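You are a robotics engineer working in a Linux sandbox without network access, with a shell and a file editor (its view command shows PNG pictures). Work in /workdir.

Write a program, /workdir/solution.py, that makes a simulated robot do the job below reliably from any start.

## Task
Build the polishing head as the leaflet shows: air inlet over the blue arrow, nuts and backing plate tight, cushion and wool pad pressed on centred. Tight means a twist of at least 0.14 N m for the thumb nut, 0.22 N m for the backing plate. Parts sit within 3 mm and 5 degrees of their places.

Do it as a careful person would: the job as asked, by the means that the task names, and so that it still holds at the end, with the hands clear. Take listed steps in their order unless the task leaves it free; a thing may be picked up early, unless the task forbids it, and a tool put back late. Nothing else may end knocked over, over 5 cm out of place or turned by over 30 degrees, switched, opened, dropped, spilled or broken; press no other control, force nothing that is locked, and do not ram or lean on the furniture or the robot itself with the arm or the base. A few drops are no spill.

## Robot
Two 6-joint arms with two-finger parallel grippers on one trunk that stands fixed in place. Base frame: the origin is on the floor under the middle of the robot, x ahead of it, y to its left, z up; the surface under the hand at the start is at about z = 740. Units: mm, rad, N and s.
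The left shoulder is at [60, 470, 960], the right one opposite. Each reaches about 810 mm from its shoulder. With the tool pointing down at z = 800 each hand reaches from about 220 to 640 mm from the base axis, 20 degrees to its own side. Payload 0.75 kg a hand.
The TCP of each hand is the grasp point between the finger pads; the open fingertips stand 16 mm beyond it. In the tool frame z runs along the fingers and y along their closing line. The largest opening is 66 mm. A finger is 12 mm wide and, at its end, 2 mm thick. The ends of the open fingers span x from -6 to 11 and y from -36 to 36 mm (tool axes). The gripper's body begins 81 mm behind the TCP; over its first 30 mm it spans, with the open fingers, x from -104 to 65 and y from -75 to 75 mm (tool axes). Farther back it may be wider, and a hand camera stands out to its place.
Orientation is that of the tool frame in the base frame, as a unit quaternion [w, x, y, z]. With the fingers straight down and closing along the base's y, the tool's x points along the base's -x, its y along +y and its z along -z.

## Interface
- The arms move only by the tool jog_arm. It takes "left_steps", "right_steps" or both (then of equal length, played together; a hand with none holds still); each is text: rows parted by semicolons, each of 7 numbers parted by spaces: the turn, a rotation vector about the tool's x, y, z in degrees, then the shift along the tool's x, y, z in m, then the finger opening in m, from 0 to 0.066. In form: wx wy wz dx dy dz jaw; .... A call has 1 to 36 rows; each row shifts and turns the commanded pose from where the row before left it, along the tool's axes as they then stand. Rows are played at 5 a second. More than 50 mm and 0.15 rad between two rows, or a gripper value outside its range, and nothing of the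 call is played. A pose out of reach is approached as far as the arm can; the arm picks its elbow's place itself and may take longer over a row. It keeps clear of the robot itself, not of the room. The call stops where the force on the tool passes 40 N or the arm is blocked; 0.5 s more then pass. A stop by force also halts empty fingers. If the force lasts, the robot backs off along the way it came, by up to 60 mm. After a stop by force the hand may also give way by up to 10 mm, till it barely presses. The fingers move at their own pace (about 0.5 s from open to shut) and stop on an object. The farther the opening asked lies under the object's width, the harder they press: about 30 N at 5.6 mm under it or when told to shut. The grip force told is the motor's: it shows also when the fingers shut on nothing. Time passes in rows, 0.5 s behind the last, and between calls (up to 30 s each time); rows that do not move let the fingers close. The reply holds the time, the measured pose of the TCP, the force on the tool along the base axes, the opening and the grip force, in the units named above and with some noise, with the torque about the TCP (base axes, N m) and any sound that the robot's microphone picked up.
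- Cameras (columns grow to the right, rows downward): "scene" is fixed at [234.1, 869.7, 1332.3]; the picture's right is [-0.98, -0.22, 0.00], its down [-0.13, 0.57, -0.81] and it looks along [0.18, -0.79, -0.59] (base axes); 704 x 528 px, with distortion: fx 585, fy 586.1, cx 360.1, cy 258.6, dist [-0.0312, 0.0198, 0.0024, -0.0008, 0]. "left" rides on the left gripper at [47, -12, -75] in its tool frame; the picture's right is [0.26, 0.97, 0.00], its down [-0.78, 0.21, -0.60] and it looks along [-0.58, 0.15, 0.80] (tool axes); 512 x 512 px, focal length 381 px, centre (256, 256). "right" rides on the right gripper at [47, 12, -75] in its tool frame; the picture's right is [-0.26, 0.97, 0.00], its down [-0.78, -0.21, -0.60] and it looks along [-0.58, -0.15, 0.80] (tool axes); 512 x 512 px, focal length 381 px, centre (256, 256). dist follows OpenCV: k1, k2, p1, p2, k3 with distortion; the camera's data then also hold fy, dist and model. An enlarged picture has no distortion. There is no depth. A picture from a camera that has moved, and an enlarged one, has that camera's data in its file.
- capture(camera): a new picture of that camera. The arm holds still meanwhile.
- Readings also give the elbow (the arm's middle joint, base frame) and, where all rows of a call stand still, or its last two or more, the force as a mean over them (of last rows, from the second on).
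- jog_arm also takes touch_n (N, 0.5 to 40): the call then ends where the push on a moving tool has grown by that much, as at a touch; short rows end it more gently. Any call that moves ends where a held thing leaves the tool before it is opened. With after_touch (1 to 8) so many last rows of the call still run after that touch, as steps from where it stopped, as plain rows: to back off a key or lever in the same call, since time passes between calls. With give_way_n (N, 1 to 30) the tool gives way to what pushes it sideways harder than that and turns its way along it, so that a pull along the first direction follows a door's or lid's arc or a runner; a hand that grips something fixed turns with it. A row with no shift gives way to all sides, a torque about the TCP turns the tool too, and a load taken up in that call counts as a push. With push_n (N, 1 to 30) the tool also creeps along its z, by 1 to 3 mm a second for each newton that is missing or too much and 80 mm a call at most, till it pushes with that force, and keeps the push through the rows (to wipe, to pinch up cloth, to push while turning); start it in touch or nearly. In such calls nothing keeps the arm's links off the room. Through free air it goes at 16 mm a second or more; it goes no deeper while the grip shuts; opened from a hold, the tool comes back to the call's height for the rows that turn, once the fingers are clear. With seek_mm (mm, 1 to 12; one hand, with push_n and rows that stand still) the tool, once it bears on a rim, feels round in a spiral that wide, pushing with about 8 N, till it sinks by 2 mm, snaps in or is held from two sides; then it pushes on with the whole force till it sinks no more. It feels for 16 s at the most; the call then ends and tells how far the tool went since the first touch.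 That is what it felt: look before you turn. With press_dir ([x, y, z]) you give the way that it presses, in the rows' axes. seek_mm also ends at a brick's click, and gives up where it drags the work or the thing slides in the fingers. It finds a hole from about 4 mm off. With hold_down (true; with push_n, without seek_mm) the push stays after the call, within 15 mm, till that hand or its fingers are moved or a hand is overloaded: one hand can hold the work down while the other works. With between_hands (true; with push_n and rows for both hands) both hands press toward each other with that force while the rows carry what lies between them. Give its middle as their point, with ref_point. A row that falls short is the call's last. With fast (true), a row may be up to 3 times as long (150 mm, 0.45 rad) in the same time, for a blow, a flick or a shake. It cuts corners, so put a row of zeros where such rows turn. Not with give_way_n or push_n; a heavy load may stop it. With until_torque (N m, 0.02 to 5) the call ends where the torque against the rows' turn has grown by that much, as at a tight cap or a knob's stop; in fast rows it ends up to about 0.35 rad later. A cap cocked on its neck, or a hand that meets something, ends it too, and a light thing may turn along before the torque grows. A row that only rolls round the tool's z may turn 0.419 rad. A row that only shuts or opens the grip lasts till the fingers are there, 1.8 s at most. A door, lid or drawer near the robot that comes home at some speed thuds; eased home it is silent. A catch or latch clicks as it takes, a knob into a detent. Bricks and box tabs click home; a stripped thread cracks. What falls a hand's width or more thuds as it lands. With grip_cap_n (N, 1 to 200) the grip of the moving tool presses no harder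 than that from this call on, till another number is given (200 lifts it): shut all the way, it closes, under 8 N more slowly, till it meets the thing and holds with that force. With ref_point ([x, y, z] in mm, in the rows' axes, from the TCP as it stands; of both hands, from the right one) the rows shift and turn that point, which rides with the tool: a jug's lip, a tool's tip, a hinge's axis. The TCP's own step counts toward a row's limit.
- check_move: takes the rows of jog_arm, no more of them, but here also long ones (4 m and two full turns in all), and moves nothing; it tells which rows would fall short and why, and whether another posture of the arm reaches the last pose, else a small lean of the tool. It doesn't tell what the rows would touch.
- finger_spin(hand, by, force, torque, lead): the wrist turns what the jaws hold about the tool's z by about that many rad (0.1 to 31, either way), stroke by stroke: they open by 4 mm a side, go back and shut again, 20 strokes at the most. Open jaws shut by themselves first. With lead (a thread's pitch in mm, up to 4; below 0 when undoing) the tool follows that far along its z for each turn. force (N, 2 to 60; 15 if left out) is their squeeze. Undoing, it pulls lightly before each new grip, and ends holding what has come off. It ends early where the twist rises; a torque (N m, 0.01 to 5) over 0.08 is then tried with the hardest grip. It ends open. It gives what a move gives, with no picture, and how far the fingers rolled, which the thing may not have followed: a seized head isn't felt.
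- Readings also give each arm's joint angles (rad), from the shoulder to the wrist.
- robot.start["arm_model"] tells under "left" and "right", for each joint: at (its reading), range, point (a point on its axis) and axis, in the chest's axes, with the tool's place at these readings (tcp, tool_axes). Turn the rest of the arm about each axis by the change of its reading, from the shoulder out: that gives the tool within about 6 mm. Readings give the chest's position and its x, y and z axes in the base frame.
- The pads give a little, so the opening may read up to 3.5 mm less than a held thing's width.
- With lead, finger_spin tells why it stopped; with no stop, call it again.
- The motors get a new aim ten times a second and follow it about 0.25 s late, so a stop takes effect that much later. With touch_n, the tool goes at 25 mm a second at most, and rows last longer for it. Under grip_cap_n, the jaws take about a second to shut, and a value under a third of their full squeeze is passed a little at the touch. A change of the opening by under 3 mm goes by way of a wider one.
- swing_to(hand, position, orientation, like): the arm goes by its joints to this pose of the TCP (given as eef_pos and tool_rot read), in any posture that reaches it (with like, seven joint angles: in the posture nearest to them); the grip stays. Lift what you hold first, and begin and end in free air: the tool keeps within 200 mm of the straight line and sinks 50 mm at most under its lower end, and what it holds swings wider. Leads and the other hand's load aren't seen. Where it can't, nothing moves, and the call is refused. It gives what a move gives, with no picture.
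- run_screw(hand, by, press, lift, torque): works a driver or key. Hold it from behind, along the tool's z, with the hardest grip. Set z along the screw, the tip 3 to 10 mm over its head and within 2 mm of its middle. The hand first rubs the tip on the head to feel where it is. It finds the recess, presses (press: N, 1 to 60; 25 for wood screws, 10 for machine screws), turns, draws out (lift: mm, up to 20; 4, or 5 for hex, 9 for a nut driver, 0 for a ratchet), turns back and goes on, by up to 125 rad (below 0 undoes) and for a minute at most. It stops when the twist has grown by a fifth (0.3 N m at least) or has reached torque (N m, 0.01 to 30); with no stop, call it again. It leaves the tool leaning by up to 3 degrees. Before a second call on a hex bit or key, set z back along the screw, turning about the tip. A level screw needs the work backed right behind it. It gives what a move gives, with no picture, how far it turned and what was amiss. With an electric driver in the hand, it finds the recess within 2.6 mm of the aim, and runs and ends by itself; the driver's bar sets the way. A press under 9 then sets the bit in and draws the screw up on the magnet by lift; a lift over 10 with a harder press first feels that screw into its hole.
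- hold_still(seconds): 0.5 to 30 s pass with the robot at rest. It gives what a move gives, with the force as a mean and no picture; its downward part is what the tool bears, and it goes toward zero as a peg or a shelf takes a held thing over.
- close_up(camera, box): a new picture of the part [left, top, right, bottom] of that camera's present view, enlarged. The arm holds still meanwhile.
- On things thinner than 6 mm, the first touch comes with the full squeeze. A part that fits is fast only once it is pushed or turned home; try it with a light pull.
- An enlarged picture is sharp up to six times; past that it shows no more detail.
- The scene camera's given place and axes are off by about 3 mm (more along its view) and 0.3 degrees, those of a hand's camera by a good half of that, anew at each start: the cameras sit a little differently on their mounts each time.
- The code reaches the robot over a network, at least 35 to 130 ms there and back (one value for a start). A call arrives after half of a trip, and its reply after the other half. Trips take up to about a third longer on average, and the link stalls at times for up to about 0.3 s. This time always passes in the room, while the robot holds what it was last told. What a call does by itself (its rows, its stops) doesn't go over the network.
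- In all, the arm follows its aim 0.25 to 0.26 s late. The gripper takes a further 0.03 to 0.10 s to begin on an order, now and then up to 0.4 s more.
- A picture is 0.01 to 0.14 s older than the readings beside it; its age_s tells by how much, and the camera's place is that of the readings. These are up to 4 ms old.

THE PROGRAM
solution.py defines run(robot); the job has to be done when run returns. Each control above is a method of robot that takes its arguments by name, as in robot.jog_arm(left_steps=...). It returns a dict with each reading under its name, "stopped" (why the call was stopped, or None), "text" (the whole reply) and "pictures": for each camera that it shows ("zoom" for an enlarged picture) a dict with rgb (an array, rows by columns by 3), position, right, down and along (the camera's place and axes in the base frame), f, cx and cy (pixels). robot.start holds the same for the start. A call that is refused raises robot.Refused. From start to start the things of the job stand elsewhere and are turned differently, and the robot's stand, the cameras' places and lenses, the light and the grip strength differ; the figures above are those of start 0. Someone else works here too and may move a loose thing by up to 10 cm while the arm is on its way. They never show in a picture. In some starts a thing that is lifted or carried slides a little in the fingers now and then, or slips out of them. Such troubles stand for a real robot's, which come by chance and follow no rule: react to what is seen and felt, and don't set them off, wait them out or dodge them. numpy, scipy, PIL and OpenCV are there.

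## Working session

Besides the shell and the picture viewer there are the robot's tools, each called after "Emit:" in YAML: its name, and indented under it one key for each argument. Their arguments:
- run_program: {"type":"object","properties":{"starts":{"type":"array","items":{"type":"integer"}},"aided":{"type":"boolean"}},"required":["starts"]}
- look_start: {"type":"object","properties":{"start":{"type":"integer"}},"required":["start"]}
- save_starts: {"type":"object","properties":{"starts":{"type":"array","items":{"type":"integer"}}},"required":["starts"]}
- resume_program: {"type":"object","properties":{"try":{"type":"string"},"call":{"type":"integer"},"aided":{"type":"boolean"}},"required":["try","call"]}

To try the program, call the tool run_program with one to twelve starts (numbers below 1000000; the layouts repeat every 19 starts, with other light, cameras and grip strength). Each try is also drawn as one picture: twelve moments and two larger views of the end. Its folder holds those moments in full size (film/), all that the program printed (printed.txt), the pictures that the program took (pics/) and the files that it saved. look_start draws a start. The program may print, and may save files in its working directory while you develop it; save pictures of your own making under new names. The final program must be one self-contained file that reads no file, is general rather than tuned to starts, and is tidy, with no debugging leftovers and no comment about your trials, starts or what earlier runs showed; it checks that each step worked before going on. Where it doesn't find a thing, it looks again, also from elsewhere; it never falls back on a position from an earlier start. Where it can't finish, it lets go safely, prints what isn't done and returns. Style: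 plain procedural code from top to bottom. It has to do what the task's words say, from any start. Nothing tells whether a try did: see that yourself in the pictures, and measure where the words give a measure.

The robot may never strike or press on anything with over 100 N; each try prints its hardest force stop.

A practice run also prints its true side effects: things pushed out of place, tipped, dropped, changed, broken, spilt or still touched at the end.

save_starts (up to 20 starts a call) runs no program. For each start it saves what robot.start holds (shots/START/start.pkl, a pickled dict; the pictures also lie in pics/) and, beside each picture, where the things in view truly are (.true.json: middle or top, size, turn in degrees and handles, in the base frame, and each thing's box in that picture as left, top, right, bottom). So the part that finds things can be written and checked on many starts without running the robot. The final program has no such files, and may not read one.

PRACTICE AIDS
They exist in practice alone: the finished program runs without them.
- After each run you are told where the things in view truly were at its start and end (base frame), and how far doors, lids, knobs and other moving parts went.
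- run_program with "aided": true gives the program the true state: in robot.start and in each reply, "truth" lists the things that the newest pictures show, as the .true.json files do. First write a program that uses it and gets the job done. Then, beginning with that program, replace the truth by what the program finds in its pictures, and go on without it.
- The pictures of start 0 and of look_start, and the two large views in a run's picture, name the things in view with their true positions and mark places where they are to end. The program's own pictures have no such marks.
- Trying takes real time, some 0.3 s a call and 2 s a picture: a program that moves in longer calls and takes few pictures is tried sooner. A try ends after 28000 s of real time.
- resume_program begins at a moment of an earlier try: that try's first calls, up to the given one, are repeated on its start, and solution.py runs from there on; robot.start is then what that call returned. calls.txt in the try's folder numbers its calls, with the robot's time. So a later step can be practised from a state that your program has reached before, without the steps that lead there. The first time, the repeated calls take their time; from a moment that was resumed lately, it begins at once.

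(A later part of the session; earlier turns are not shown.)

```bash
cd /workdir/dev; cat mk.sh head0.py geo.py shapes.py fit.py
```

```text
#!/bin/bash
cd /workdir/dev; cat geo.py head0.py shapes.py fit.py models.py arm.py plan.py see.py job.py dbg.py "$@" > ../solution.py; python3 -m py_compile ../solution.py
from scipy.optimize import least_squares
from scipy.spatial import ConvexHull
import pickle
np.set_printoptions(precision=2,suppress=True,linewidth=200)
import numpy as np
import cv2
from scipy.spatial.transform import Rotation

UP = np.array([0.0, 0.0, 1.0])

# ---------------------------------------------------------------- geometry

def pose(R=np.eye(3), p=(0, 0, 0)):
    T = np.eye(4)
    T[:3, :3], T[:3, 3] = R, p
    return T


def rot(v):
    return Rotation.from_rotvec(v).as_matrix()


def rotvec(R):
    return Rotation.from_matrix(R[:3, :3]).as_rotvec()


def rot_z(deg):
    return rot([0, 0, np.radians(deg)])


def shift(x, y, z):
    return pose(p=(x, y, z))


def inv(T):
    return pose(T[:3, :3].T, -T[:3, :3].T @ T[:3, 3])


def apply(T, P):
    return np.asarray(P, float) @ T[:3, :3].T + T[:3, 3]


def twist(d):
    """Pose from a shift (mm) and a rotation vector (degrees)."""
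    return pose(rot(np.radians(d[3:])), d[:3])


def untwist(T):
    return np.r_[T[:3, 3], np.degrees(rotvec(T))]


def norm(v):
    return float(np.linalg.norm(v))


def unit(v):
    return np.asarray(v, float) / np.linalg.norm(v, axis=-1, keepdims=True)


def wrap(deg, period=360):
    return (deg + period / 2) % period - period / 2


def heading(v):
    return float(np.degrees(np.arctan2(v[1], v[0])))

# ---------------------------------------------------------------- shapes
# A shape holds sample points on its edges, round walls (whose outline depends
# on the view) and convex solids that hide what lies behind them.

def new_shape():
    return {'points': [], 'tangents': [], 'walls': [], 'solids': []}


def add_line(shape, a, b, n):
    a, b = np.array(a, float), np.array(b, float)
    shape['points'].append(a + np.outer((np.arange(n) + 1.0) / (n + 1), b - a))
    shape['tangents'].append(np.tile(unit(b - a), (n, 1)))


def add_outline(shape, corners, z, n):
    for a, b in zip(corners, np.roll(corners, -1, axis=0)):
        add_line(shape, [*a, z], [*b, z], n)


def add_circle(shape, r, z, n, T=np.eye(4), span=(0, 360)):
    a = np.radians(span[0] + (span[1] - span[0]) * (np.arange(n) + 0.5) / n)
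    shape['points'].append(apply(T, np.c_[r * np.cos(a), r * np.sin(a), z + 0 * a]))
    shape['tangents'].append(np.c_[-np.sin(a), np.cos(a), 0 * a] @ T[:3, :3].T)


def add_solid(shape, corners):
    shape['solids'].append(np.unique(ConvexHull(corners).equations.round(6), axis=0))


def add_prism(shape, corners, z0, z1):
    add_solid(shape, [[*c, z] for c in corners for z in (z0, z1)])


def ring(r, n=24):
    a = np.arange(n) * 2 * np.pi / n
    return r * np.c_[np.cos(a), np.sin(a)]


def add_round(shape, r, z0, z1, n, T=np.eye(4)):
    """A cylinder; n points are sampled on each side of its outline."""
    add_solid(shape, apply(T, [[*c, z] for c in ring(r) for z in (z0, z1)]))
    shape['walls'].append((T, r, z0, z1, n))


def box(x0, x1, y0, y1):
    return np.array([[x0, y0], [x1, y0], [x1, y1], [x0, y1]], float)


def add_square(shape, half, straight, z, n):
    """The straight parts of a square with rounded corners."""
    for k in range(4):
        R = rot_z(90 * k)
        add_line(shape, R @ [half, -straight, z], R @ [half, straight, z], n)


def rounded(corners, r):
    return np.concatenate([c + ring(r, 12) for c in corners])

# ---------------------------------------------------------------- edge fitting
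# All poses here are in the camera's frame (x right, y down, z along the view).
# A group is a list of (shape, pose in the group).

def pixels(pic, P):
    z = np.maximum(P[..., 2:], 1.0)
    return P[..., :2] / z * pic['f'] + [pic['cx'] - 0.5, pic['cy'] - 0.5]


def hidden(P, solids, margin):
    """Which of the points P lie behind one of the (shape, pose) pairs."""
    out = np.zeros(len(P), bool)
    for shape, T in solids:
        back = inv(T)
        eye, rays = back[:3, 3], P @ back[:3, :3].T
        for planes in shape['solids']:
            start = planes[:, :3] @ eye + planes[:, 3] - margin
            rate = rays @ planes[:, :3].T
            t = -start / np.where(np.abs(rate) < 1e-9, 1e-9, rate)
            enter = np.where(rate < 0, t, 0).max(axis=1)
            leave = np.where(rate >= 0, t, 1).min(axis=1)
            out |= np.maximum(enter, 0) < np.minimum(leave, 1)
    return out


def edge_samples(group, T):
    """Points and tangents of all edges and outlines, in the group's frame."""
    points, tangents = [], []
    for shape, A in group:
        for P, D in zip(shape['points'], shape['tangents']):
            points.append(apply(A, P))
            tangents.append(D @ A[:3, :3].T)
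        for B, r, z0, z1, n in shape['walls']:
            eye = inv(T @ A @ B)[:3, 3]
            spread = np.arccos(min(r / max(norm(eye[:2]), 1e-6), 1))
            z = z0 + (z1 - z0) * (np.arange(n) + 1.0) / (n + 1)
            for a in np.arctan2(eye[1], eye[0]) + np.array([-spread, spread]):
                points.append(apply(A @ B, np.c_[r * np.cos(a) + 0 * z, r * np.sin(a) + 0 * z, z]))
                tangents.append(np.tile((A @ B)[:3, 2], (n, 1)))
    return np.concatenate(points), np.concatenate(tangents)


def in_view(pic, group, T, P, blockers):
    Q = apply(T, P)
    u = pixels(pic, Q)
    h, w = pic['rgb'].shape[:2]
    ok = (Q[:, 2] > 10) & (u > 4).all(axis=1) & (u < [w - 5, h - 5]).all(axis=1)
    ok[ok] = ~hidden(Q[ok], [(s, T @ A) for s, A in group], -0.15)
    ok[ok] = ~hidden(Q[ok], blockers, 0.7)
    return ok


def image_normals(pic, T, P, D):
    u = pixels(pic, apply(T, P))
    t = unit(pixels(pic, apply(T, P + 0.1 * D)) - u + 1e-9)
    return u, np.c_[-t[:, 1], t[:, 0]]


def features(pic):
    """Brightness and two colour channels, scaled so that dark edges count too."""
    if 'features' not in pic:
        rgb = cv2.GaussianBlur(pic['rgb'].astype(np.float32), (0, 0), 0.7)
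        r, g, b = cv2.split(np.sqrt(rgb + 6))
        pic['features'] = cv2.merge([(r + g + b) / 3, 1.2 * (r - g), 1.2 * (g - b)])
    return pic['features']


def edge_response(pic, u, n, reach):
    """Edge strength along each normal, in steps of half a pixel."""
    s = np.arange(-2 * reach - 2, 2 * reach + 3) * 0.5
    strip = 0
    for side in (-1.5, 0, 1.5):
        at = (u + side * np.c_[n[:, 1], -n[:, 0]])[:, None] + s[None, :, None] * n[:, None]
        strip = strip + cv2.remap(features(pic), at.astype(np.float32), None, cv2.INTER_LINEAR,
                                  borderMode=cv2.BORDER_REPLICATE) / 3
    return s[1:-1], np.linalg.norm(strip[:, 2:] - strip[:, :-2], axis=2)


def match_edges(pic, u, n, reach):
    """Offset to the likeliest edge along each normal, and a weight from 0 to 1."""
    s, g = edge_response(pic, u, n, int(np.ceil(reach)))
    mid = g[:, 1:-1]
    peak = (mid >= g[:, :-2]) & (mid > g[:, 2:])
    worth = peak * mid / (mid + 0.5) * np.exp(-(s[1:-1] / reach) ** 2 * 1.5)
    k, i = worth.argmax(axis=1), np.arange(len(u))
    a, b, c = g[i, k], g[i, k + 1], g[i, k + 2]
    offset = s[k + 1] + 0.25 * np.clip((a - c) / np.minimum(a - 2 * b + c, -1e-6), -1, 1)
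    return offset, peak[i, k] * np.clip((b - 0.07) / 0.25, 0, 1)


def search_shift(pic, u, n, reach):
    """The shift of all samples in the picture that meets the most edges."""
    cell = max(1.0, reach / 18)
    if pic.get('cell') != cell:
        soft = cv2.GaussianBlur(features(pic), (0, 0), 0.7 * cell)
        gx, gy = cv2.Sobel(soft, -1, 1, 0) / 8 * cell, cv2.Sobel(soft, -1, 0, 1) / 8 * cell
        along = np.array([np.linalg.norm(gx * np.cos(a) + gy * np.sin(a), axis=2)
                          for a in np.arange(12, dtype=np.float32) * np.float32(np.pi / 12)])
        along = np.maximum(along - 0.7 * np.roll(along, 6, axis=0), 0)
        pic['cell'], pic['oriented'] = cell, along / (along + 0.3)
    steps = np.arange(-reach, reach + 0.01, cell)
    shifts = np.stack(np.meshgrid(steps, steps), -1).reshape(-1, 2)
    h, w = pic['rgb'].shape[:2]
    at = np.rint(u[None] + shifts[:, None]).astype(int)
    bins = np.rint(np.arctan2(n[:, 1], n[:, 0]) / (np.pi / 12)).astype(int) % 12
    score = pic['oriented'][bins, at[..., 1].clip(0, h - 1), at[..., 0].clip(0, w - 1)].mean(axis=1)
    score *= 1 - 0.08 * (shifts ** 2).sum(axis=1) / reach ** 2
    return shifts[score.argmax()], score.max()


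def coarse_pose(pic, group, T, blockers, reach, trials):
    """Best of the trial twists of T, each slid across the view by up to reach mm."""
    found = []
    for d in trials:
        A = T @ twist(np.array(d, float))
        P, D = edge_samples(group, A)
        ok = np.flatnonzero(in_view(pic, group, A, P, blockers))
        if len(ok) >= 12:
            ok = ok[::len(ok) // 300 + 1]
            scale = apply(A, P[ok])[:, 2].mean() / pic['f']
            reach_px = max(3, int(reach * pic['f'] / max(norm(T[:3, 3]), 60)))
            move, score = search_shift(pic, *image_normals(pic, A, P[ok], D[ok]), reach_px)
            found.append((score, shift(*(move * scale), 0) @ A))
    return [A for _, A in sorted(found, key=lambda f: -f[0])]


def refine_pose(pic, group, T, prior, sigma, blockers):
    """Pull the group's edges onto those in the picture, held back by the prior."""
    zoom = max(1.0, pic['f'] / max(norm(T[:3, 3]), 60) / 4)
    result = {'pose': T, 'score': 0.0, 'count': 0, 'info': np.diag(1 / sigma ** 2)}
    for reach in np.array([6, 6, 4, 4, 3, 3, 2, 2, 2]) * zoom:
        P, D = edge_samples(group, T)
        ok = in_view(pic, group, T, P, blockers)
        if ok.sum() < 12:
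            break
        P, D = P[ok], D[ok]
        u, n = image_normals(pic, T, P, D)
        offset, weight = match_edges(pic, u, n, reach)
        J = np.stack([((pixels(pic, apply(T @ twist(d), P)) - u) * n).sum(axis=1) / 0.01
                      for d in np.eye(6) * 0.01], axis=1)
        away, step = untwist(inv(prior) @ T), np.zeros(6)
        for _ in range(4):
            w = weight / (1 + ((offset - J @ step) / (reach / 4)) ** 2) / (reach * 0.7) ** 2
            info = J.T @ (w[:, None] * J) + np.diag(1 / sigma ** 2)
            step = np.linalg.solve(info, J.T @ (w * offset) - away / sigma ** 2)
        T = T @ twist(step)
        close = np.exp(-((offset - J @ step) / zoom) ** 2)
        result = {'pose': T, 'score': float((weight * close).mean()), 'count': len(P), 'info': info}
    return result


def fit_pose(pic, group, prior, sigma, blockers=(), reach=6, trials=((0,) * 6,), keep=2):
    """Pose of the group in the picture, with the share of its edges that were met."""
    sigma = np.array(sigma, float)
    starts = coarse_pose(pic, group, prior, blockers, reach, trials)[:keep] if reach else []
    fits = [refine_pose(pic, group, T, prior, sigma, blockers) for T in starts + [prior]]
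    return max(fits, key=lambda f: f['score'] * min(1, f['count'] / 40))
```

```bash
cd /workdir/dev; cat models.py arm.py
```

```text
# ---------------------------------------------------------------- the things
# Each has its origin under its axis, with z up. The flange's x points away from
# the arrow, the motor's along the inlet and the clamp's to a hole.

STUDS = ring(40, 3)
FLANGE_TOP, STUD_TOP = 17.3, 87.0


def flange_shape():
    s = new_shape()
    add_prism(s, rounded(box(-47, 47, -47, 47), 5), 4, 16.7)
    add_square(s, 51.5, 46, FLANGE_TOP, 16)
    add_square(s, 52.1, 46, 16.7, 16)
    add_square(s, 20.6, 17, FLANGE_TOP, 8)
    add_outline(s, [[-48.6, 0], [-33.1, -7.8], [-33.1, 7.8]], FLANGE_TOP, 8)
    add_prism(s, box(-64.6, 64.6, -64.6, 64.6), 0, 4)
    add_square(s, 64.6, 64.6, 4, 14)
    add_square(s, 64.6, 64.6, 0, 14)
    for k in range(4):
        R = rot_z(90 * k)
        for y0, y1 in ((19, 44.1), (-44.1, -19)):
            block = box(53.2, 64, y0, y1) @ R[:2, :2].T
            add_prism(s, block, 4, 13.4)
            add_outline(s, block, 13.4, 4)
            add_outline(s, block, 4, 3)
            add_circle(s, 2.9, 13.5, 8, pose(p=R @ [58.3, (y0 + y1) / 2, 0]))
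    for stud in STUDS:
        add_round(s, 2.9, FLANGE_TOP, STUD_TOP - 1, 12, shift(*stud, 0))
        add_circle(s, 2.9, STUD_TOP - 1, 8, shift(*stud, 0))
    return s


def motor_shape():
    s = new_shape()
    add_prism(s, rounded(box(-15.9, 15.9, -15.9, 15.9), 3), 0, 6.1)
    add_square(s, 18.9, 15, 0.3, 8)
    add_square(s, 18.6, 15, 6.1, 12)
    add_round(s, 22.45, 6.1, 57.7, 20)
    add_circle(s, 22.45, 57.7, 48)
    add_round(s, 11.5, 57.7, 76.5, 8)
    add_circle(s, 11.5, 57.7, 24)
    add_circle(s, 11.5, 76.5, 32)
    add_round(s, 3.95, 77.5, 96.2, 8)
    add_circle(s, 3, 97, 12)
    inlet = pose(rot([0, np.pi / 2, 0]), [0, 0, 29.9])
    add_round(s, 7.1, 21, 28, 3, inlet)
    add_circle(s, 7.1, 28, 16, inlet)
    add_round(s, 5.95, 28, 39.85, 8, inlet)
    add_circle(s, 5.95, 39.85, 20, inlet)
    return s


def clamp_shape():
    s = new_shape()
    add_prism(s, rounded(STUDS, 10.15), 0, 6)
    for k in range(3):
        R = rot_z(120 * k)
        corner = pose(R) @ shift(40, 0, 0)
        for z, r in ((0, 10.55), (6, 9.95)):
            add_line(s, R @ [-20 - r, -34.6, z], R @ [-20 - r, 34.6, z], 22)
            add_circle(s, r - 0.15, z, 8, corner, (-60, 60))
        add_circle(s, 3.65, 6, 12, corner)
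    add_round(s, 16.75, 6, 18.9, 4)
    add_circle(s, 16.75, 6, 32)
    add_circle(s, 16.45, 18.9, 40)
    add_circle(s, 11.85, 18.9, 32)
    return s


def turned_shape(walls, circles):
    """A round thing, from walls (r, from z, to z, samples) and circles (r, z, samples)."""
    s = new_shape()
    for wall in walls:
        add_round(s, *wall)
    for circle in circles:
        add_circle(s, *circle)
    return s


def finger_edges(jaw):
    """The edges of the fingers that the hand's camera sees well."""
    s = new_shape()
    for side in (1, -1):
        y = jaw / 2 - 0.15
        far, near = [-1.45, side * y, 16], [8.9, side * y, 16]
        far_root, near_root = [-18.35, side * (y + 4.56), -32], [22.35, side * (y + 4.56), -32]
        add_line(s, far, near, 12)
        add_line(s, far, far_root, 24)
        add_line(s, near, near_root, 24)
        add_line(s, near, [8.9, side * (y + 1.5), 16], 4)
        add_solid(s, [[x, y + side * out, z] for out, corners in ((0, (far, near, far_root, near_root)),
                      (1.5, (far, near)), (23, (far_root, near_root))) for x, y, z in corners])
    return s


def hand_corners(jaw):
    """The corners of the convex pieces of a hand: two fingers, rail, two cameras and wrist."""
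    sections = ((16, -1.5, 9, -0.2, 1.5), (-34, -20, 26.5, 4.3, 24.5), (-52, -28, 32, 6, 28), (-72, -22, 22, 6, 28))
    fingers = [[[x, side * (jaw / 2 + y), z] for z, *sides in sections for x, y in box(*sides)] for side in (1, -1)]
    blocks = ((-97, -72, -30, 18, -77, 77), (-96, -70, 20, 68, -25, 25),
              (-148, -100, -106, -38, -45, 45), (-235, -97, -40, 35, -35, 35))
    return fingers + [[[x, y, z] for z in (z0, z1) for x, y in box(*sides)] for z0, z1, *sides in blocks]


def bulk(pieces):
    s = new_shape()
    for corners in pieces:
        add_solid(s, corners)
    return s


SHAPES = {
    'flange': flange_shape(),
    'motor': motor_shape(),
    'clamp': clamp_shape(),
    'nut': turned_shape([(9.9, 4, 13.3, 10)], [(9.2, 14, 40), (9.9, 4, 40), (3.3, 14, 20)]),
    'guard': turned_shape([(29, 5, 17, 5)], [(29, 17, 64), (26.4, 17, 64), (29, 5, 64)]),
    'plate': turned_shape([(25.7, 18.8, 29.3, 6), (10.5, 0, 18.8, 6)], [(25, 30, 72), (25.7, 18.8, 72), (10.5, 0, 24)]),
    'cushion': turned_shape([(26, 1.1, 11.45, 6)], [(25.45, 12, 72), (26, 1.1, 72)]),
    'pad': turned_shape([(28, 4, 14, 6)], [(28, 14, 72), (28, 4, 72)]),
}

# ---------------------------------------------------------------- arm model
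# Poses are true ones in the base frame unless they are called "read".
# The error terms are: 6 joint offsets (degrees), a twist of the tool,
# 3 sags under the arm's weight, and a shift of the shoulder.

ERROR_MEAN = np.r_[np.zeros(12), 0.7, 0.55, 0.15, np.zeros(3)]
ERROR_SIGMA = np.r_[[2.5] * 6, [1.0] * 3, [0.3] * 3, 0.3, 0.3, 0.1, 6, 6, 3]
JOINTS = [0, 1, 3, 4, 5, 6]
HANDS = ('left', 'right')
TIP = np.array([3.7, 0, 16])  # between the ends of the fingers, in the tool frame
WRIST = np.array([0, 0, -200])
world = {}
arms = {}


def forward(hand, q):
    """Tool pose by the arm model, with each joint's point and axis."""
    arm, T, joints = arms[hand], shift(*world['chest']), []
    for point, axis, angle in zip(arm['points'], arm['axes'], q - arm['at']):
        joints.append((apply(T, point), T[:3, :3] @ axis))
        R = cv2.Rodrigues(axis * angle)[0]
        T = T @ pose(R, point - R @ point)
    return T @ arm['tool'], np.array(joints)


def jacobian(T, joints):
    return np.c_[np.cross(joints[:, 1], T[:3, 3] - joints[:, 0]), joints[:, 1]].T


def inverse(hand, goal, q):
    for _ in range(30):
        T, joints = forward(hand, q)
        miss = np.r_[goal[:3, 3] - T[:3, 3], 200 * rotvec(goal[:3, :3] @ T[:3, :3].T)]
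        if norm(miss) < 0.01:
            break
        J = jacobian(T, joints) * np.c_[[1, 1, 1, 200, 200, 200]]
        step = np.linalg.solve(J.T @ J + 4 * np.eye(6), J.T @ miss)
        q = q + step * min(1, 0.3 / np.abs(step).max())
        q[2] = max(q[2], arms[hand]['straight'] + 0.05)
    return q


def joint_errors(T, joints, error):
    levers = (np.cross(apply(T, [-12, 0, -110]) - joints[:, 0], -UP) * joints[:, 1]).sum(axis=1)
    return np.radians(error[:6] + np.r_[0, error[12:15] / [500, 300, 30], 0, 0] * levers)


def true_from_read(hand, read, q, error):
    T, joints = forward(hand, q)
    bent = forward(hand, q + joint_errors(T, joints, error))[0]
    return shift(*error[15:]) @ bent @ inv(T) @ read @ twist(error[6:12])


def joints_for(hand, goal, q):
    """The joint readings at which the tool truly is at goal."""
    error = arms[hand]['error']
    q = inverse(hand, shift(*-error[15:]) @ goal @ inv(twist(error[6:12])), q)
    return q - joint_errors(*forward(hand, q), error)


def reading(name, hand):
    return world['reply'][hand + '_' + name]


def read_pose(hand):
    w, x, y, z = reading('tool_rot', hand)
    return pose(Rotation.from_quat([x, y, z, w]).as_matrix(), reading('eef_pos', hand))


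def read_joints(hand):
    return inverse(hand, read_pose(hand), np.array(reading('joint angles', hand))[JOINTS])


def tool_pose(hand):
    return true_from_read(hand, read_pose(hand), read_joints(hand), arms[hand]['error'])


def camera_pose(hand):
    return tool_pose(hand) @ arms[hand]['eye']


def picture_pose(pic):
    U, _, V = np.linalg.svd(np.c_[pic['right'], pic['down'], pic['along']])
    return pose(U @ V, pic['position'])


def set_up(robot):
    world.update(robot=robot, reply=robot.start, lenses=robot.start['pictures'],
                 chest=np.array(robot.start['chest position']))
    for hand, side in zip(HANDS, (1, -1)):
        model = robot.start['arm_model'][hand]
        points, at = np.array(model['point'])[JOINTS], np.array(model['at'])[JOINTS]
        U, _, V = np.linalg.svd(np.array(model['tool_axes']).T)
        bend = np.arccos(unit(points[2] - points[1]) @ unit(points[4] - points[2]))
        arm = arms[hand] = {
            'points': points, 'axes': unit(np.array(model['axis'])[JOINTS]), 'at': at,
            'tool': pose(U @ V, model['tcp']), 'straight': at[2] - bend, 'side': side,
            'shoulder': points[1] + world['chest'], 'error': ERROR_MEAN.copy(), 'views': [],
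            'jaw': 66.0, 'friction': np.zeros(6), 'bias': np.zeros(6)}
        arm['eye'] = inv(read_pose(hand)) @ picture_pose(robot.start['pictures'][hand])
        start_afresh(hand)


def start_afresh(hand):
    """Take the arm's present pose as its aim."""
    q = read_joints(hand)
    arms[hand].update(aim=q, want=q, goal=tool_pose(hand), trim=np.zeros(6), way=np.zeros(6))


def tool_at(p, azimuth, tilt):
    """Tool pose with its tip at p and level fingers that lean by tilt towards the azimuth."""
    return pose(rot_z(azimuth) @ rot([0, np.pi - np.radians(tilt), 0]), p) @ shift(*-TIP)


def outward(hand, p):
    return heading(np.asarray(p)[:2] - arms[hand]['shoulder'][:2])


def stretch(hand, T):
    return norm(apply(T, WRIST) - arms[hand]['shoulder'])


def within_reach(hand, T, most=590):
    """The pose T, drawn in towards the shoulder if the arm would be too straight."""
    out = apply(T, WRIST) - arms[hand]['shoulder']
    excess = norm(out[:2]) - np.sqrt(most ** 2 - out[2] ** 2)
    return shift(*-max(excess, 0) * unit(out[:2]), 0) @ T


# ---------------------------------------------------------------- moving
# The joints trail their aim by their friction, so the aim leads the wanted angle
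# by that much; what error is left is trimmed out from the readings.

def call(name, **arguments):
    reply = getattr(world['robot'], name)(**arguments)
    if 'left_eef_pos' in reply:
        world['reply'] = reply
    return reply


def send(hand, aims, **options):
    """Send the motors' aim through these joint angles."""
    arm, rows = arms[hand], []
    for q in aims:
        whole = untwist(inv(forward(hand, arm['aim'])[0]) @ forward(hand, q)[0])
        parts = int(max(norm(whole[:3]) / 42, norm(whole[3:]) / 7.5)) + 1
        for q in np.linspace(arm['aim'], q, parts + 1)[1:]:
            step = untwist(inv(forward(hand, arm['aim'])[0]) @ forward(hand, q)[0])
            rows.append(' '.join('%.6f' % v for v in (*step[3:], *step[:3] / 1000, arm['jaw'] / 1000)))
            arm['aim'] = q
    for first in range(0, len(rows), 36):
        stopped = call('jog_arm', **{hand + '_steps': ';'.join(rows[first:first + 36])}, **options)['stopped']
        if stopped:
            start_afresh(hand)
            return stopped
    return None


def friction_scale(hand, q):
    lever = norm(forward(hand, q)[0][:2, 3] - arms[hand]['shoulder'][:2]) / 550
    return np.array([1, min(1.1, 0.25 + 0.75 * lever), 1, 1, 1, 1])


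def aim_for(hand, q):
    arm = arms[hand]
    return q + arm['bias'] + arm['trim'] + arm['way'] * arm['friction'] * friction_scale(hand, q)


def follow(hand, poses, jaw=None, **options):
    arm, aims = arms[hand], []
    arm['jaw'] = arm['jaw'] if jaw is None else float(np.clip(jaw, 0, 66))
    for T in poses:
        q = joints_for(hand, within_reach(hand, T, 597), arm['want'])
        arm['way'] = np.where(np.abs(q - arm['want']) > 0.001, np.sign(q - arm['want']), arm['way'])
        arm.update(want=q, goal=T)
        aims.append(aim_for(hand, q))
    return send(hand, aims, **options)


def between(A, B, step):
    turn = rotvec(B[:3, :3] @ A[:3, :3].T)
    n = int(max(norm(B[:3, 3] - A[:3, 3]) / step, norm(turn) / min(0.11, step / 150))) + 1
    return [pose(rot(turn * k / n) @ A[:3, :3], A[:3, 3] + (B[:3, 3] - A[:3, 3]) * k / n)
            for k in range(1, n + 1)]


def move(hand, goal, jaw=None, step=20, **options):
    """A straight move that slows down at its end."""
    poses = [arms[hand]['goal']] + between(arms[hand]['goal'], goal, step)
    return follow(hand, poses[1:-1] + between(poses[-2], goal, step / 3), jaw, **options)


def lean_of(hand, T):
    """The tip's place, the tool's azimuth from the outward direction, and its lean."""
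    tip, azimuth = apply(T, TIP), heading(T[:3, 1]) - 90
    return tip, wrap(azimuth - outward(hand, tip)), np.degrees(np.arctan2(-T[2, 0], -T[2, 2]))


def travel(hand, goal, height, jaw=None):
    """Go up, across with the tip at least this high, and down to the goal."""
    start = arms[hand]['goal']
    (a, turn_a, tilt_a), (b, turn_b, tilt_b) = lean_of(hand, start), lean_of(hand, goal)
    a[2], b[2] = max(a[2], height), max(b[2], height)
    n = int(max(norm(b - a) / 35, abs(turn_b - turn_a) / 6, abs(tilt_b - tilt_a) / 4)) + 2
    across = []
    for k in np.linspace(0, 1, n):
        tip = a + k * (b - a)
        T = tool_at(tip, outward(hand, tip) + turn_a + k * (turn_b - turn_a), tilt_a + k * (tilt_b - tilt_a))
        across.append(within_reach(hand, T))
    down = [across[-1]] + between(across[-1], goal, 18)
    arms[hand]['trim'] = np.zeros(6)
    return follow(hand, between(start, across[0], 22) + across[1:] + down[1:-1] + between(down[-2], goal, 6), jaw)


def miss(hand, point=TIP):
    """Shift of a point of the tool (mm) and turn (degrees) still wanted, in base axes."""
    T, goal = tool_pose(hand), arms[hand]['goal']
    return np.r_[apply(goal, point) - apply(T, point), np.degrees(rotvec(goal[:3, :3] @ T[:3, :3].T))]


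def trim(hand, point, error):
    """Change the aim to take out this error, sparing the joints that stick most."""
    arm = arms[hand]
    T, joints = forward(hand, read_joints(hand))
    scale = np.array([0.15, 0.15, 0.7, 0.35, 0.35, 0.35])
    J = jacobian(T @ shift(*point), joints) * np.c_[[1, 1, 1, 57.3, 57.3, 57.3]] / scale[:, None]
    freedom = np.array([4, 5, 8, 10, 10, 20]) * 1e-3
    for _ in range(2):
        dq = np.linalg.solve(J.T @ J + np.diag(freedom ** -2.0), J.T @ (error / scale))
        stuck = (dq * arm['way'] < 0) & (np.abs(dq) < 0.3 * arm['friction'])
        freedom[stuck] = 1e-6
    arm['way'] = np.where(np.abs(dq) > 0.0005, np.sign(dq), arm['way'])
    arm['trim'] = np.clip(arm['trim'] + 0.8 * dq, -0.06, 0.06)


def settle(hand, point=TIP, side=0.4, height=1.0, turn=0.8, tries=8):
    """Work the tool onto its goal in free air."""
    for _ in range(tries):
        error = miss(hand, point)
        if norm(error[:2]) < side and abs(error[2]) < height and norm(error[3:]) < turn:
            return True
        trim(hand, point, error)
        send(hand, [aim_for(hand, arms[hand]['want'])] * 2)
    return False


def measure_friction(hand):
    """Swing each joint to and fro a little and see how far it trails."""
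    arm, lags = arms[hand], []
    for way in (-1, 1, -1, 1, -1):
        send(hand, [arm['want'] + way * 0.03 * k for k in (0.2, 0.5, 0.7, 0.85, 1, 1)])
        lags.append(arm['aim'] - read_joints(hand))
    ahead, back = np.mean(lags[1::2], axis=0), np.mean(lags[2::2], axis=0)
    friction = np.maximum(ahead - back, 0) / 2 / friction_scale(hand, arm['want'])
    arm.update(friction=0.85 * friction, bias=(ahead + back) / 2, trim=np.zeros(6), way=np.ones(6))
    follow(hand, [arm['goal']] * 2)


def set_jaw(hand, jaw, **options):
    arms[hand]['jaw'] = float(np.clip(jaw, 0, 66))
    send(hand, [arms[hand]['aim']] * 3, **options)
    return reading('grip_width', hand)
```

```bash
cd /workdir/dev; cat plan.py see.py job.py
```

```text
# ---------------------------------------------------------------- planning the grasps
# width: across the grip; grip: height of the fingertips; floor: what they must stay over;
# turn: the period of its symmetry; solids: upright cylinders (x, y, r, top) that bound it.

KINDS = {
    'motor': dict(width=23.0, grip=64, floor=57.7, height=97, turn=360,
                  solids=[(0, 0, 23, 58), (0, 0, 12, 78), (0, 0, 4, 96.5), (32, 0, 9, 37)]),
    'clamp': dict(width=33.5, grip=10, floor=6, height=19, turn=120,
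                  solids=[(0, 0, 31, 6), (0, 0, 17, 19)] + [(*hole * 0.8, 19, 6) for hole in STUDS]),
    'nut': dict(width=19.8, grip=5.5, floor=0, height=14, turn=0, solids=[(0, 0, 10, 14)]),
    'guard': dict(width=58.0, grip=7.5, floor=0, height=17, turn=0, solids=[(0, 0, 29, 17)]),
    'plate': dict(width=51.4, grip=21.5, floor=16, height=30, turn=0, solids=[(0, 0, 26, 30)]),
    'cushion': dict(width=52.0, grip=4.5, floor=0, height=12, turn=0, solids=[(0, 0, 26, 12)]),
    'pad': dict(width=56.0, grip=7, floor=0, height=18, turn=0, solids=[(0, 0, 29, 18)]),
}
FLANGE_SOLIDS = ([(0, 0, 65, 18)] + [(x, y, 26, 18) for x, y in box(-47, 47, -47, 47)]
                 + [(x, y, 3, STUD_TOP) for x, y in STUDS])
TILTS = np.array([0, 4, 8, 12, 16, 20, 24, 30, 36, 42, 48])
AZIMUTHS = np.arange(0, 360, 10)


def opening(kind):
    return min(66, KINDS[kind]['width'] + 16)


def grasp_pose(kind, p, azimuth, tilt):
    """Tool pose that grips a thing of this kind standing at p."""
    height = max(KINDS[kind]['grip'], KINDS[kind]['floor'] + 3 + 7 * np.sin(np.radians(tilt)))
    return tool_at(p + height * UP, azimuth, tilt)


def obstacles(without=None):
    """All things but one as upright cylinders (x, y, r, top)."""
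    things = [(world['flange'], FLANGE_SOLIDS)]
    things += [(part['pose'], KINDS[part['kind']]['solids']) for part in world['parts']
               if part is not without and part['pose'] is not None]
    return np.array([[*apply(T, [x, y, 0])[:2], r, T[2, 3] + top] for T, solids in things for x, y, r, top in solids])


def distance_to(points, solids):
    """Least distance of each set of points from the cylinders."""
    aside = np.hypot(points[..., :1] - solids[:, 0], points[..., 1:2] - solids[:, 1]) - solids[:, 2]
    return np.maximum(aside, points[..., 2:] - solids[:, 3]).min(axis=(-1, -2), initial=99)


def clearance(poses, jaw, solids):
    """How far the hand stays from the cylinders at each of these tool poses."""
    pieces = hand_corners(jaw)
    R, p = poses[..., :3, :3], poses[..., None, :3, 3]
    points = [np.linspace(*np.reshape(corners, (-1, 4, 3))[:2], 5).reshape(-1, 3) for corners in pieces[:2]]
    points += [np.linspace(c[4:], np.roll(c[4:], 1, axis=0), 2, endpoint=False).reshape(-1, 3) for c in pieces]
    room = distance_to(np.concatenate(points) @ R.swapaxes(-1, -2) + p, solids)
    rims = [[x + dx, y + dy, top] for x, y, r, top in solids if r < 24 and top > p[..., 2].min() - 15
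            for dx, dy in ring(r, 6 if r < 5 else 14)]
    if rims:
        rims = (np.array(rims) - p) @ R
        for planes in bulk(pieces)['solids']:
            room = np.minimum(room, (rims @ planes[:, :3].T + planes[:, 3]).max(axis=-1).min(axis=-1))
    return room


def grasp_costs(kind, p, solids, jaw, care, margin, azimuths=AZIMUTHS):
    """What speaks against each grasp (hand, tilt, azimuth) of a thing standing at p."""
    poses = np.array([[grasp_pose(kind, np.zeros(3), 0, tilt)] for tilt in TILTS])
    poses = shift(*p) @ np.array([pose(rot_z(azimuth)) for azimuth in azimuths]) @ poses
    room = clearance(poses, jaw, solids[np.linalg.norm(solids[:, :2] - p[:2], axis=1) - solids[:, 2] < 220])
    cost = 3 * np.maximum(1 - room / margin, 0) ** 2 + 10 * np.clip(1.5 - room, 0, 9)
    cost = cost + care * (TILTS[:, None] / 24) ** 2
    costs = []
    for hand in HANDS:
        reach = np.linalg.norm((poses @ np.r_[WRIST, 1])[..., :3] - arms[hand]['shoulder'], axis=-1)
        turn = np.abs(wrap(azimuths - outward(hand, p)))
        costs.append(cost + care * (np.maximum(reach - 555, 0) / 15) ** 2 + (turn / 110) ** 2
                     + 500.0 * ((reach > 592) | (reach < 200) | (turn > 150)))
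    return np.array(costs)


def plan_strokes(part):
    """Hand, tilt and the two azimuths between which the fingers can swing round a screwed part."""
    kind, azimuths = part['kind'], np.arange(0, 360, 4)
    costs = grasp_costs(kind, part['seat'][:3, 3], obstacles(part), KINDS[kind]['width'] + 7, 0.6, 4, azimuths)
    worst = np.maximum.accumulate([np.roll(costs, -k, axis=-1) for k in range(51)])[3:]
    total = worst + 400 / azimuths[3:51, None, None, None]
    total[:, HANDS.index(world['working'])] -= 1
    span, hand, tilt, first = np.unravel_index(total.argmin(), total.shape)
    return HANDS[hand], TILTS[tilt], azimuths[first], azimuths[first] + azimuths[3 + span]


def free_spots(part, solids):
    """Places on the table, in front of the robot, where the part may be set down."""
    spots = [np.array([x, y, world['table']]) for x in (320, 380, 440) for y in range(-240, 241, 60)]
    radius = max(norm(solid[:2]) + solid[2] for solid in KINDS[part['kind']]['solids'])
    return [spot for spot in spots if distance_to(spot[None], solids * [1, 1, 1, 9]) > radius + 20]


def plan_leg(part, seat):
    """The next carry: hand, tilt, azimuth at the pick, turn on the way, and spot (None for the seat)."""
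    kind, solids = part['kind'], obstacles(part)
    places = [part['pose'][:3, 3]] + free_spots(part, solids)
    costs = np.array([grasp_costs(kind, p, solids, opening(kind), 0.3, 10) for p in places]
                     + [grasp_costs(kind, seat[:3, 3], solids, KINDS[kind]['width'] + 7, 1.0, 6)])
    n = len(AZIMUTHS)
    legs = np.array([(costs[:-1, None] + np.roll(costs, -turn, axis=-1)).min(axis=(2, 3, 4))
                     for turn in range(n)]).transpose(1, 2, 0) + 3
    legs[:, 0] = np.inf
    wanted = heading(seat[:3, 0]) - heading(part['pose'][:3, 0])
    left = np.full((len(costs), n), np.inf)  # cost still to come, by place and turn made so far
    left[-1] = np.where(np.abs(wrap(AZIMUTHS - wanted, KINDS[kind]['turn'] or 10)) <= 5, 0, np.inf)
    for _ in range(2):
        left[:-1] = np.array([(legs + np.roll(left, -made, axis=1)).min(axis=(1, 2)) for made in range(n)]).T
    to, turn = np.unravel_index((legs[0] + left).argmin(), left.shape)
    both = costs[0] + np.roll(costs[to], -turn, axis=-1)
    hand, tilt, azimuth = np.unravel_index(both.argmin(), both.shape)
    return dict(hand=HANDS[hand], tilt=TILTS[tilt], azimuth=AZIMUTHS[azimuth], turn=AZIMUTHS[turn],
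                spot=places[to] if to < len(places) else None, cost=(legs[0] + left).min())

# ---------------------------------------------------------------- looking with a hand

def picture(camera):
    return call('capture', camera=camera)['pictures'][camera]


def enlarged(camera, P):
    """A close-up round the points P, which are given in the camera's frame."""
    lens = world['lenses'][camera]
    u = pixels(lens, P)
    full = np.array(lens['rgb'].shape[1::-1])
    low, high = np.clip(u.min(axis=0), 0, full), np.clip(u.max(axis=0), 0, full)
    size = np.clip(((high - low) / full).max(), 0.17, 1) * full
    corner = np.clip((low + high - size) / 2, 0, full - size)
    return call('close_up', camera=camera, box=[int(v) for v in (*corner, *(corner + size))])['pictures']['zoom']


def shapes_of(parts, frame):
    return [(SHAPES[part['kind']], inv(frame) @ part['pose']) for part in parts]


def look(hand, group, T, sigma, reach, others=(), trials=((0,) * 6,)):
    """Fit a group that is expected at T in a close-up; others are things that may hide it."""
    camera = camera_pose(hand)
    prior = inv(camera) @ T
    P = edge_samples(group, prior)[0]
    P = apply(prior, P[::5])
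    pic = enlarged(hand, np.concatenate([P + [dx, dy, 0] for dx, dy in ring(reach + 3, 4)]))
    blockers = [(bulk(hand_corners(reading('grip_width', hand))[:2]), inv(arms[hand]['eye']))]
    blockers += [(shape, inv(camera) @ A) for shape, A in others]
    fit = fit_pose(pic, group, prior, sigma, blockers, reach, trials)
    note_fit(pic, group, fit, prior, blockers)
    return camera @ fit['pose'], fit['score'] * min(1, fit['count'] / 40)


def view_pose(hand, p, azimuth, tilt, distance):
    """Tool pose from which the hand's camera sees p a little above the fingertips."""
    T = tool_at(np.zeros(3), azimuth, tilt)
    camera = T @ arms[hand]['eye']
    return shift(*(p - apply(camera, unit([0, -0.15, 1]) * distance))) @ T


# ---------------------------------------------------------------- calibration

def find_eye(hand):
    """Where the hand's camera truly sits, from the open fingers in its picture."""
    arm = arms[hand]
    fit = fit_pose(picture(hand), [(finger_edges(reading('grip_width', hand)), np.eye(4))],
                   inv(arm['eye']), [2, 2, 2, 0.2, 0.2, 0.2], reach=4)
    if fit['score'] > 0.4:
        arm['eye'] = inv(fit['pose'])
    return fit['score'] > 0.4


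def fit_errors(hand):
    """Fit the arm's error terms to all its views of the mounting flange."""
    arm = arms[hand]

    def misses(error):
        out = [(error - ERROR_MEAN) / ERROR_SIGMA]
        for read, q, seen in arm['views']:
            out.append(untwist(inv(true_from_read(hand, read, q, error)) @ seen) / ([0.7] * 3 + [0.15] * 3))
        return np.concatenate(out)

    arm['error'] = least_squares(misses, arm['error'], loss='soft_l1', f_scale=2.0, max_nfev=12).x


def calibrate(hand):
    """Look at the mounting flange from several sides to learn how the readings are off."""
    arm, W = arms[hand], world['flange']
    group = [(SHAPES['flange'], np.eye(4))]
    for turn, tilt, distance in ((0, 10, 330), (-50, 0, 300), (-60, 25, 260), (0, 25, 260),
                                 (60, 25, 260), (50, 0, 300), (0, -10, 250), (0, 0, 230)):
        T = view_pose(hand, apply(W, [0, 0, 30]), outward(hand, W[:3, 3]) + turn, tilt, distance)
        T = within_reach(hand, shift(0, 0, max(0, W[2, 3] + 150 - T[2, 3])) @ T, 580)
        travel(hand, T, W[2, 3] + 130)
        if not arm['views']:
            measure_friction(hand)
            find_eye(hand)
        call('hold_still', seconds=0.5)
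        reach, trials = 15, [(0,) * 6]
        if not arm['views']:
            reach, trials = 45, [(0, 0, z, 0, 0, yaw) for yaw in (-6, -3, 0, 3, 6) for z in (-10, 10)]
        seen, score = look(hand, group, W, [50, 50, 50, 8, 8, 8], reach, trials=trials)
        if score < 0.5:
            seen, score = look(hand, group, seen, [50, 50, 50, 8, 8, 8], 5)
        if score > 0.42:
            arm['views'].append((read_pose(hand), read_joints(hand), W @ inv(seen) @ tool_pose(hand)))
            fit_errors(hand)
            arm['goal'] = tool_pose(hand)
    return len(arm['views']) >= 4

# ---------------------------------------------------------------- picking and placing

ON_TABLE = [10, 10, 0.7, 0.3, 0.3, 10]


def raised(T, height):
    return shift(0, 0, height) @ T


def safe_height(kind=None):
    """Height of the fingertips at which they, and what they hold, pass over everything."""
    return obstacles()[:, 3].max() + 25 + (KINDS[kind]['grip'] + 5 if kind else 0)


def park(hand):
    side = arms[hand]['side']
    travel(hand, tool_at([230, side * 690, world['chest'][2] + 40], side * 50, 0), world['chest'][2], 66)


def use(hand):
    """Make this hand the working one, with the other out of its way."""
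    if world.get('working') not in (None, hand):
        park(world['working'])
    world['working'] = hand


def scenery(without=None):
    parts = [part for part in world['parts'] if part is not without and part['pose'] is not None]
    return [(SHAPES['flange'], world['flange'])] + shapes_of(parts, np.eye(4))


def built(without=None):
    parts = [part for part in world['parts'] if part['seated'] and part is not without]
    return [(SHAPES['flange'], np.eye(4))] + shapes_of(parts, world['flange'])


def step_to(hand, T, point):
    trim(hand, point, miss(hand, point) * [1, 1, 0.5, 1, 1, 1])
    follow(hand, [T])


def pick(part, leg):
    hand, kind = leg['hand'], part['kind']
    shape, data = SHAPES[kind], KINDS[kind]
    above = data['height'] - data['grip']
    travel(hand, raised(grasp_pose(kind, part['pose'][:3, 3], leg['azimuth'], leg['tilt']), above + 25),
           safe_height(), opening(kind))
    call('hold_still', seconds=0.5)
    part['pose'], score = look(hand, [(shape, np.eye(4))], part['pose'], ON_TABLE, 10, scenery(part))
    grasp = grasp_pose(kind, part['pose'][:3, 3], leg['azimuth'], leg['tilt'])
    move(hand, raised(grasp, above + 6), step=10)
    log('hover', miss(hand))
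    settle(hand, side=1.5, height=3, turn=1.5, tries=4)
    for T in between(arms[hand]['goal'], grasp, 8):
        step_to(hand, T, TIP)
    settle(hand, side=1.2, height=1.2, turn=1.2, tries=4)
    log('grasp', miss(hand))
    width = set_jaw(hand, 0)
    log('width', width, reading('gripper_force', hand), miss(hand))
    held = inv(tool_pose(hand)) @ part['pose']
    move(hand, raised(grasp, 25), step=10)
    call('hold_still', seconds=0.5)
    seen, score = look(hand, [(shape, np.eye(4))], tool_pose(hand) @ held, [3, 3, 3, 4, 4, 4], 3)
    log('lifted', reading('grip_width', hand), untwist(inv(held) @ inv(tool_pose(hand)) @ seen))
    return inv(tool_pose(hand)) @ seen


def set_down(hand, held, goal, entry, push=6):
    """Lower the held part onto the tool pose goal until it bears; tells how far over it it came to rest."""
    point, forces = held[:3, 3], []
    height = (arms[hand]['goal'] @ held)[2, 3] - (goal @ held)[2, 3]
    while height > -6 - push:
        error = miss(hand, point)
        gap = height - error[2] - entry
        height -= 0.5 if 0 < gap < 3.5 and norm(error[:2]) > 0.6 else 1.5 if gap < 8 else 3
        step_to(hand, raised(goal, height), point)
        forces.append(reading('force', hand)[2])
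        log('   low', height, miss(hand, point), reading('force', hand))
        if len(forces) > 3 and forces[-1] > np.median(forces[1:8]) + push:
            break
    return height - miss(hand, point)[2]


def line_up(hand, part, held, seat):
    """Look at the held part and at the work; gives the hold and the tool pose that seats the part."""
    shape = SHAPES[part['kind']]
    call('hold_still', seconds=0.5)
    seen, score = look(hand, [(shape, np.eye(4))], tool_pose(hand) @ held, [2, 2, 2, 3, 3, 3], 3)
    held = inv(tool_pose(hand)) @ seen
    W, score = look(hand, built(), world['flange'], [3, 3, 3, 0.4, 0.4, 0.5], 4, [(shape, seen)])
    log('lineup', untwist(inv(W @ seat) @ seen))
    return held, W @ seat @ inv(held)


def inspect(hand, part, seat):
    """How the part truly lies, as a twist from its seat on the work."""
    shape = SHAPES[part['kind']]
    call('hold_still', seconds=0.5)
    W, score = look(hand, built(part), world['flange'], [3, 3, 3, 0.4, 0.4, 0.5], 4, [(shape, world['flange'] @ seat)])
    seen, score = look(hand, [(shape, np.eye(4))], W @ seat, [3, 3, 5, 3, 3, 3], 5, [(s, W @ A) for s, A in built(part)])
    log('inspect', score, untwist(inv(W @ seat) @ seen), truth(part['kind']))
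    return untwist(inv(W @ seat) @ seen), seen


# ---------------------------------------------------------------- screwing

def swing(hand, kind, p, tilt, start, end, drop=0.0):
    n = int(abs(end - start) / (7 - tilt / 10)) + 1
    follow(hand, [grasp_pose(kind, p - k * drop * UP, start + k * (end - start), tilt)
                  for k in np.linspace(0, 1, n + 1)[1:]])


def twist_felt(hand):
    return abs(np.dot(reading('torque', hand), read_pose(hand)[:3, 2]))
```

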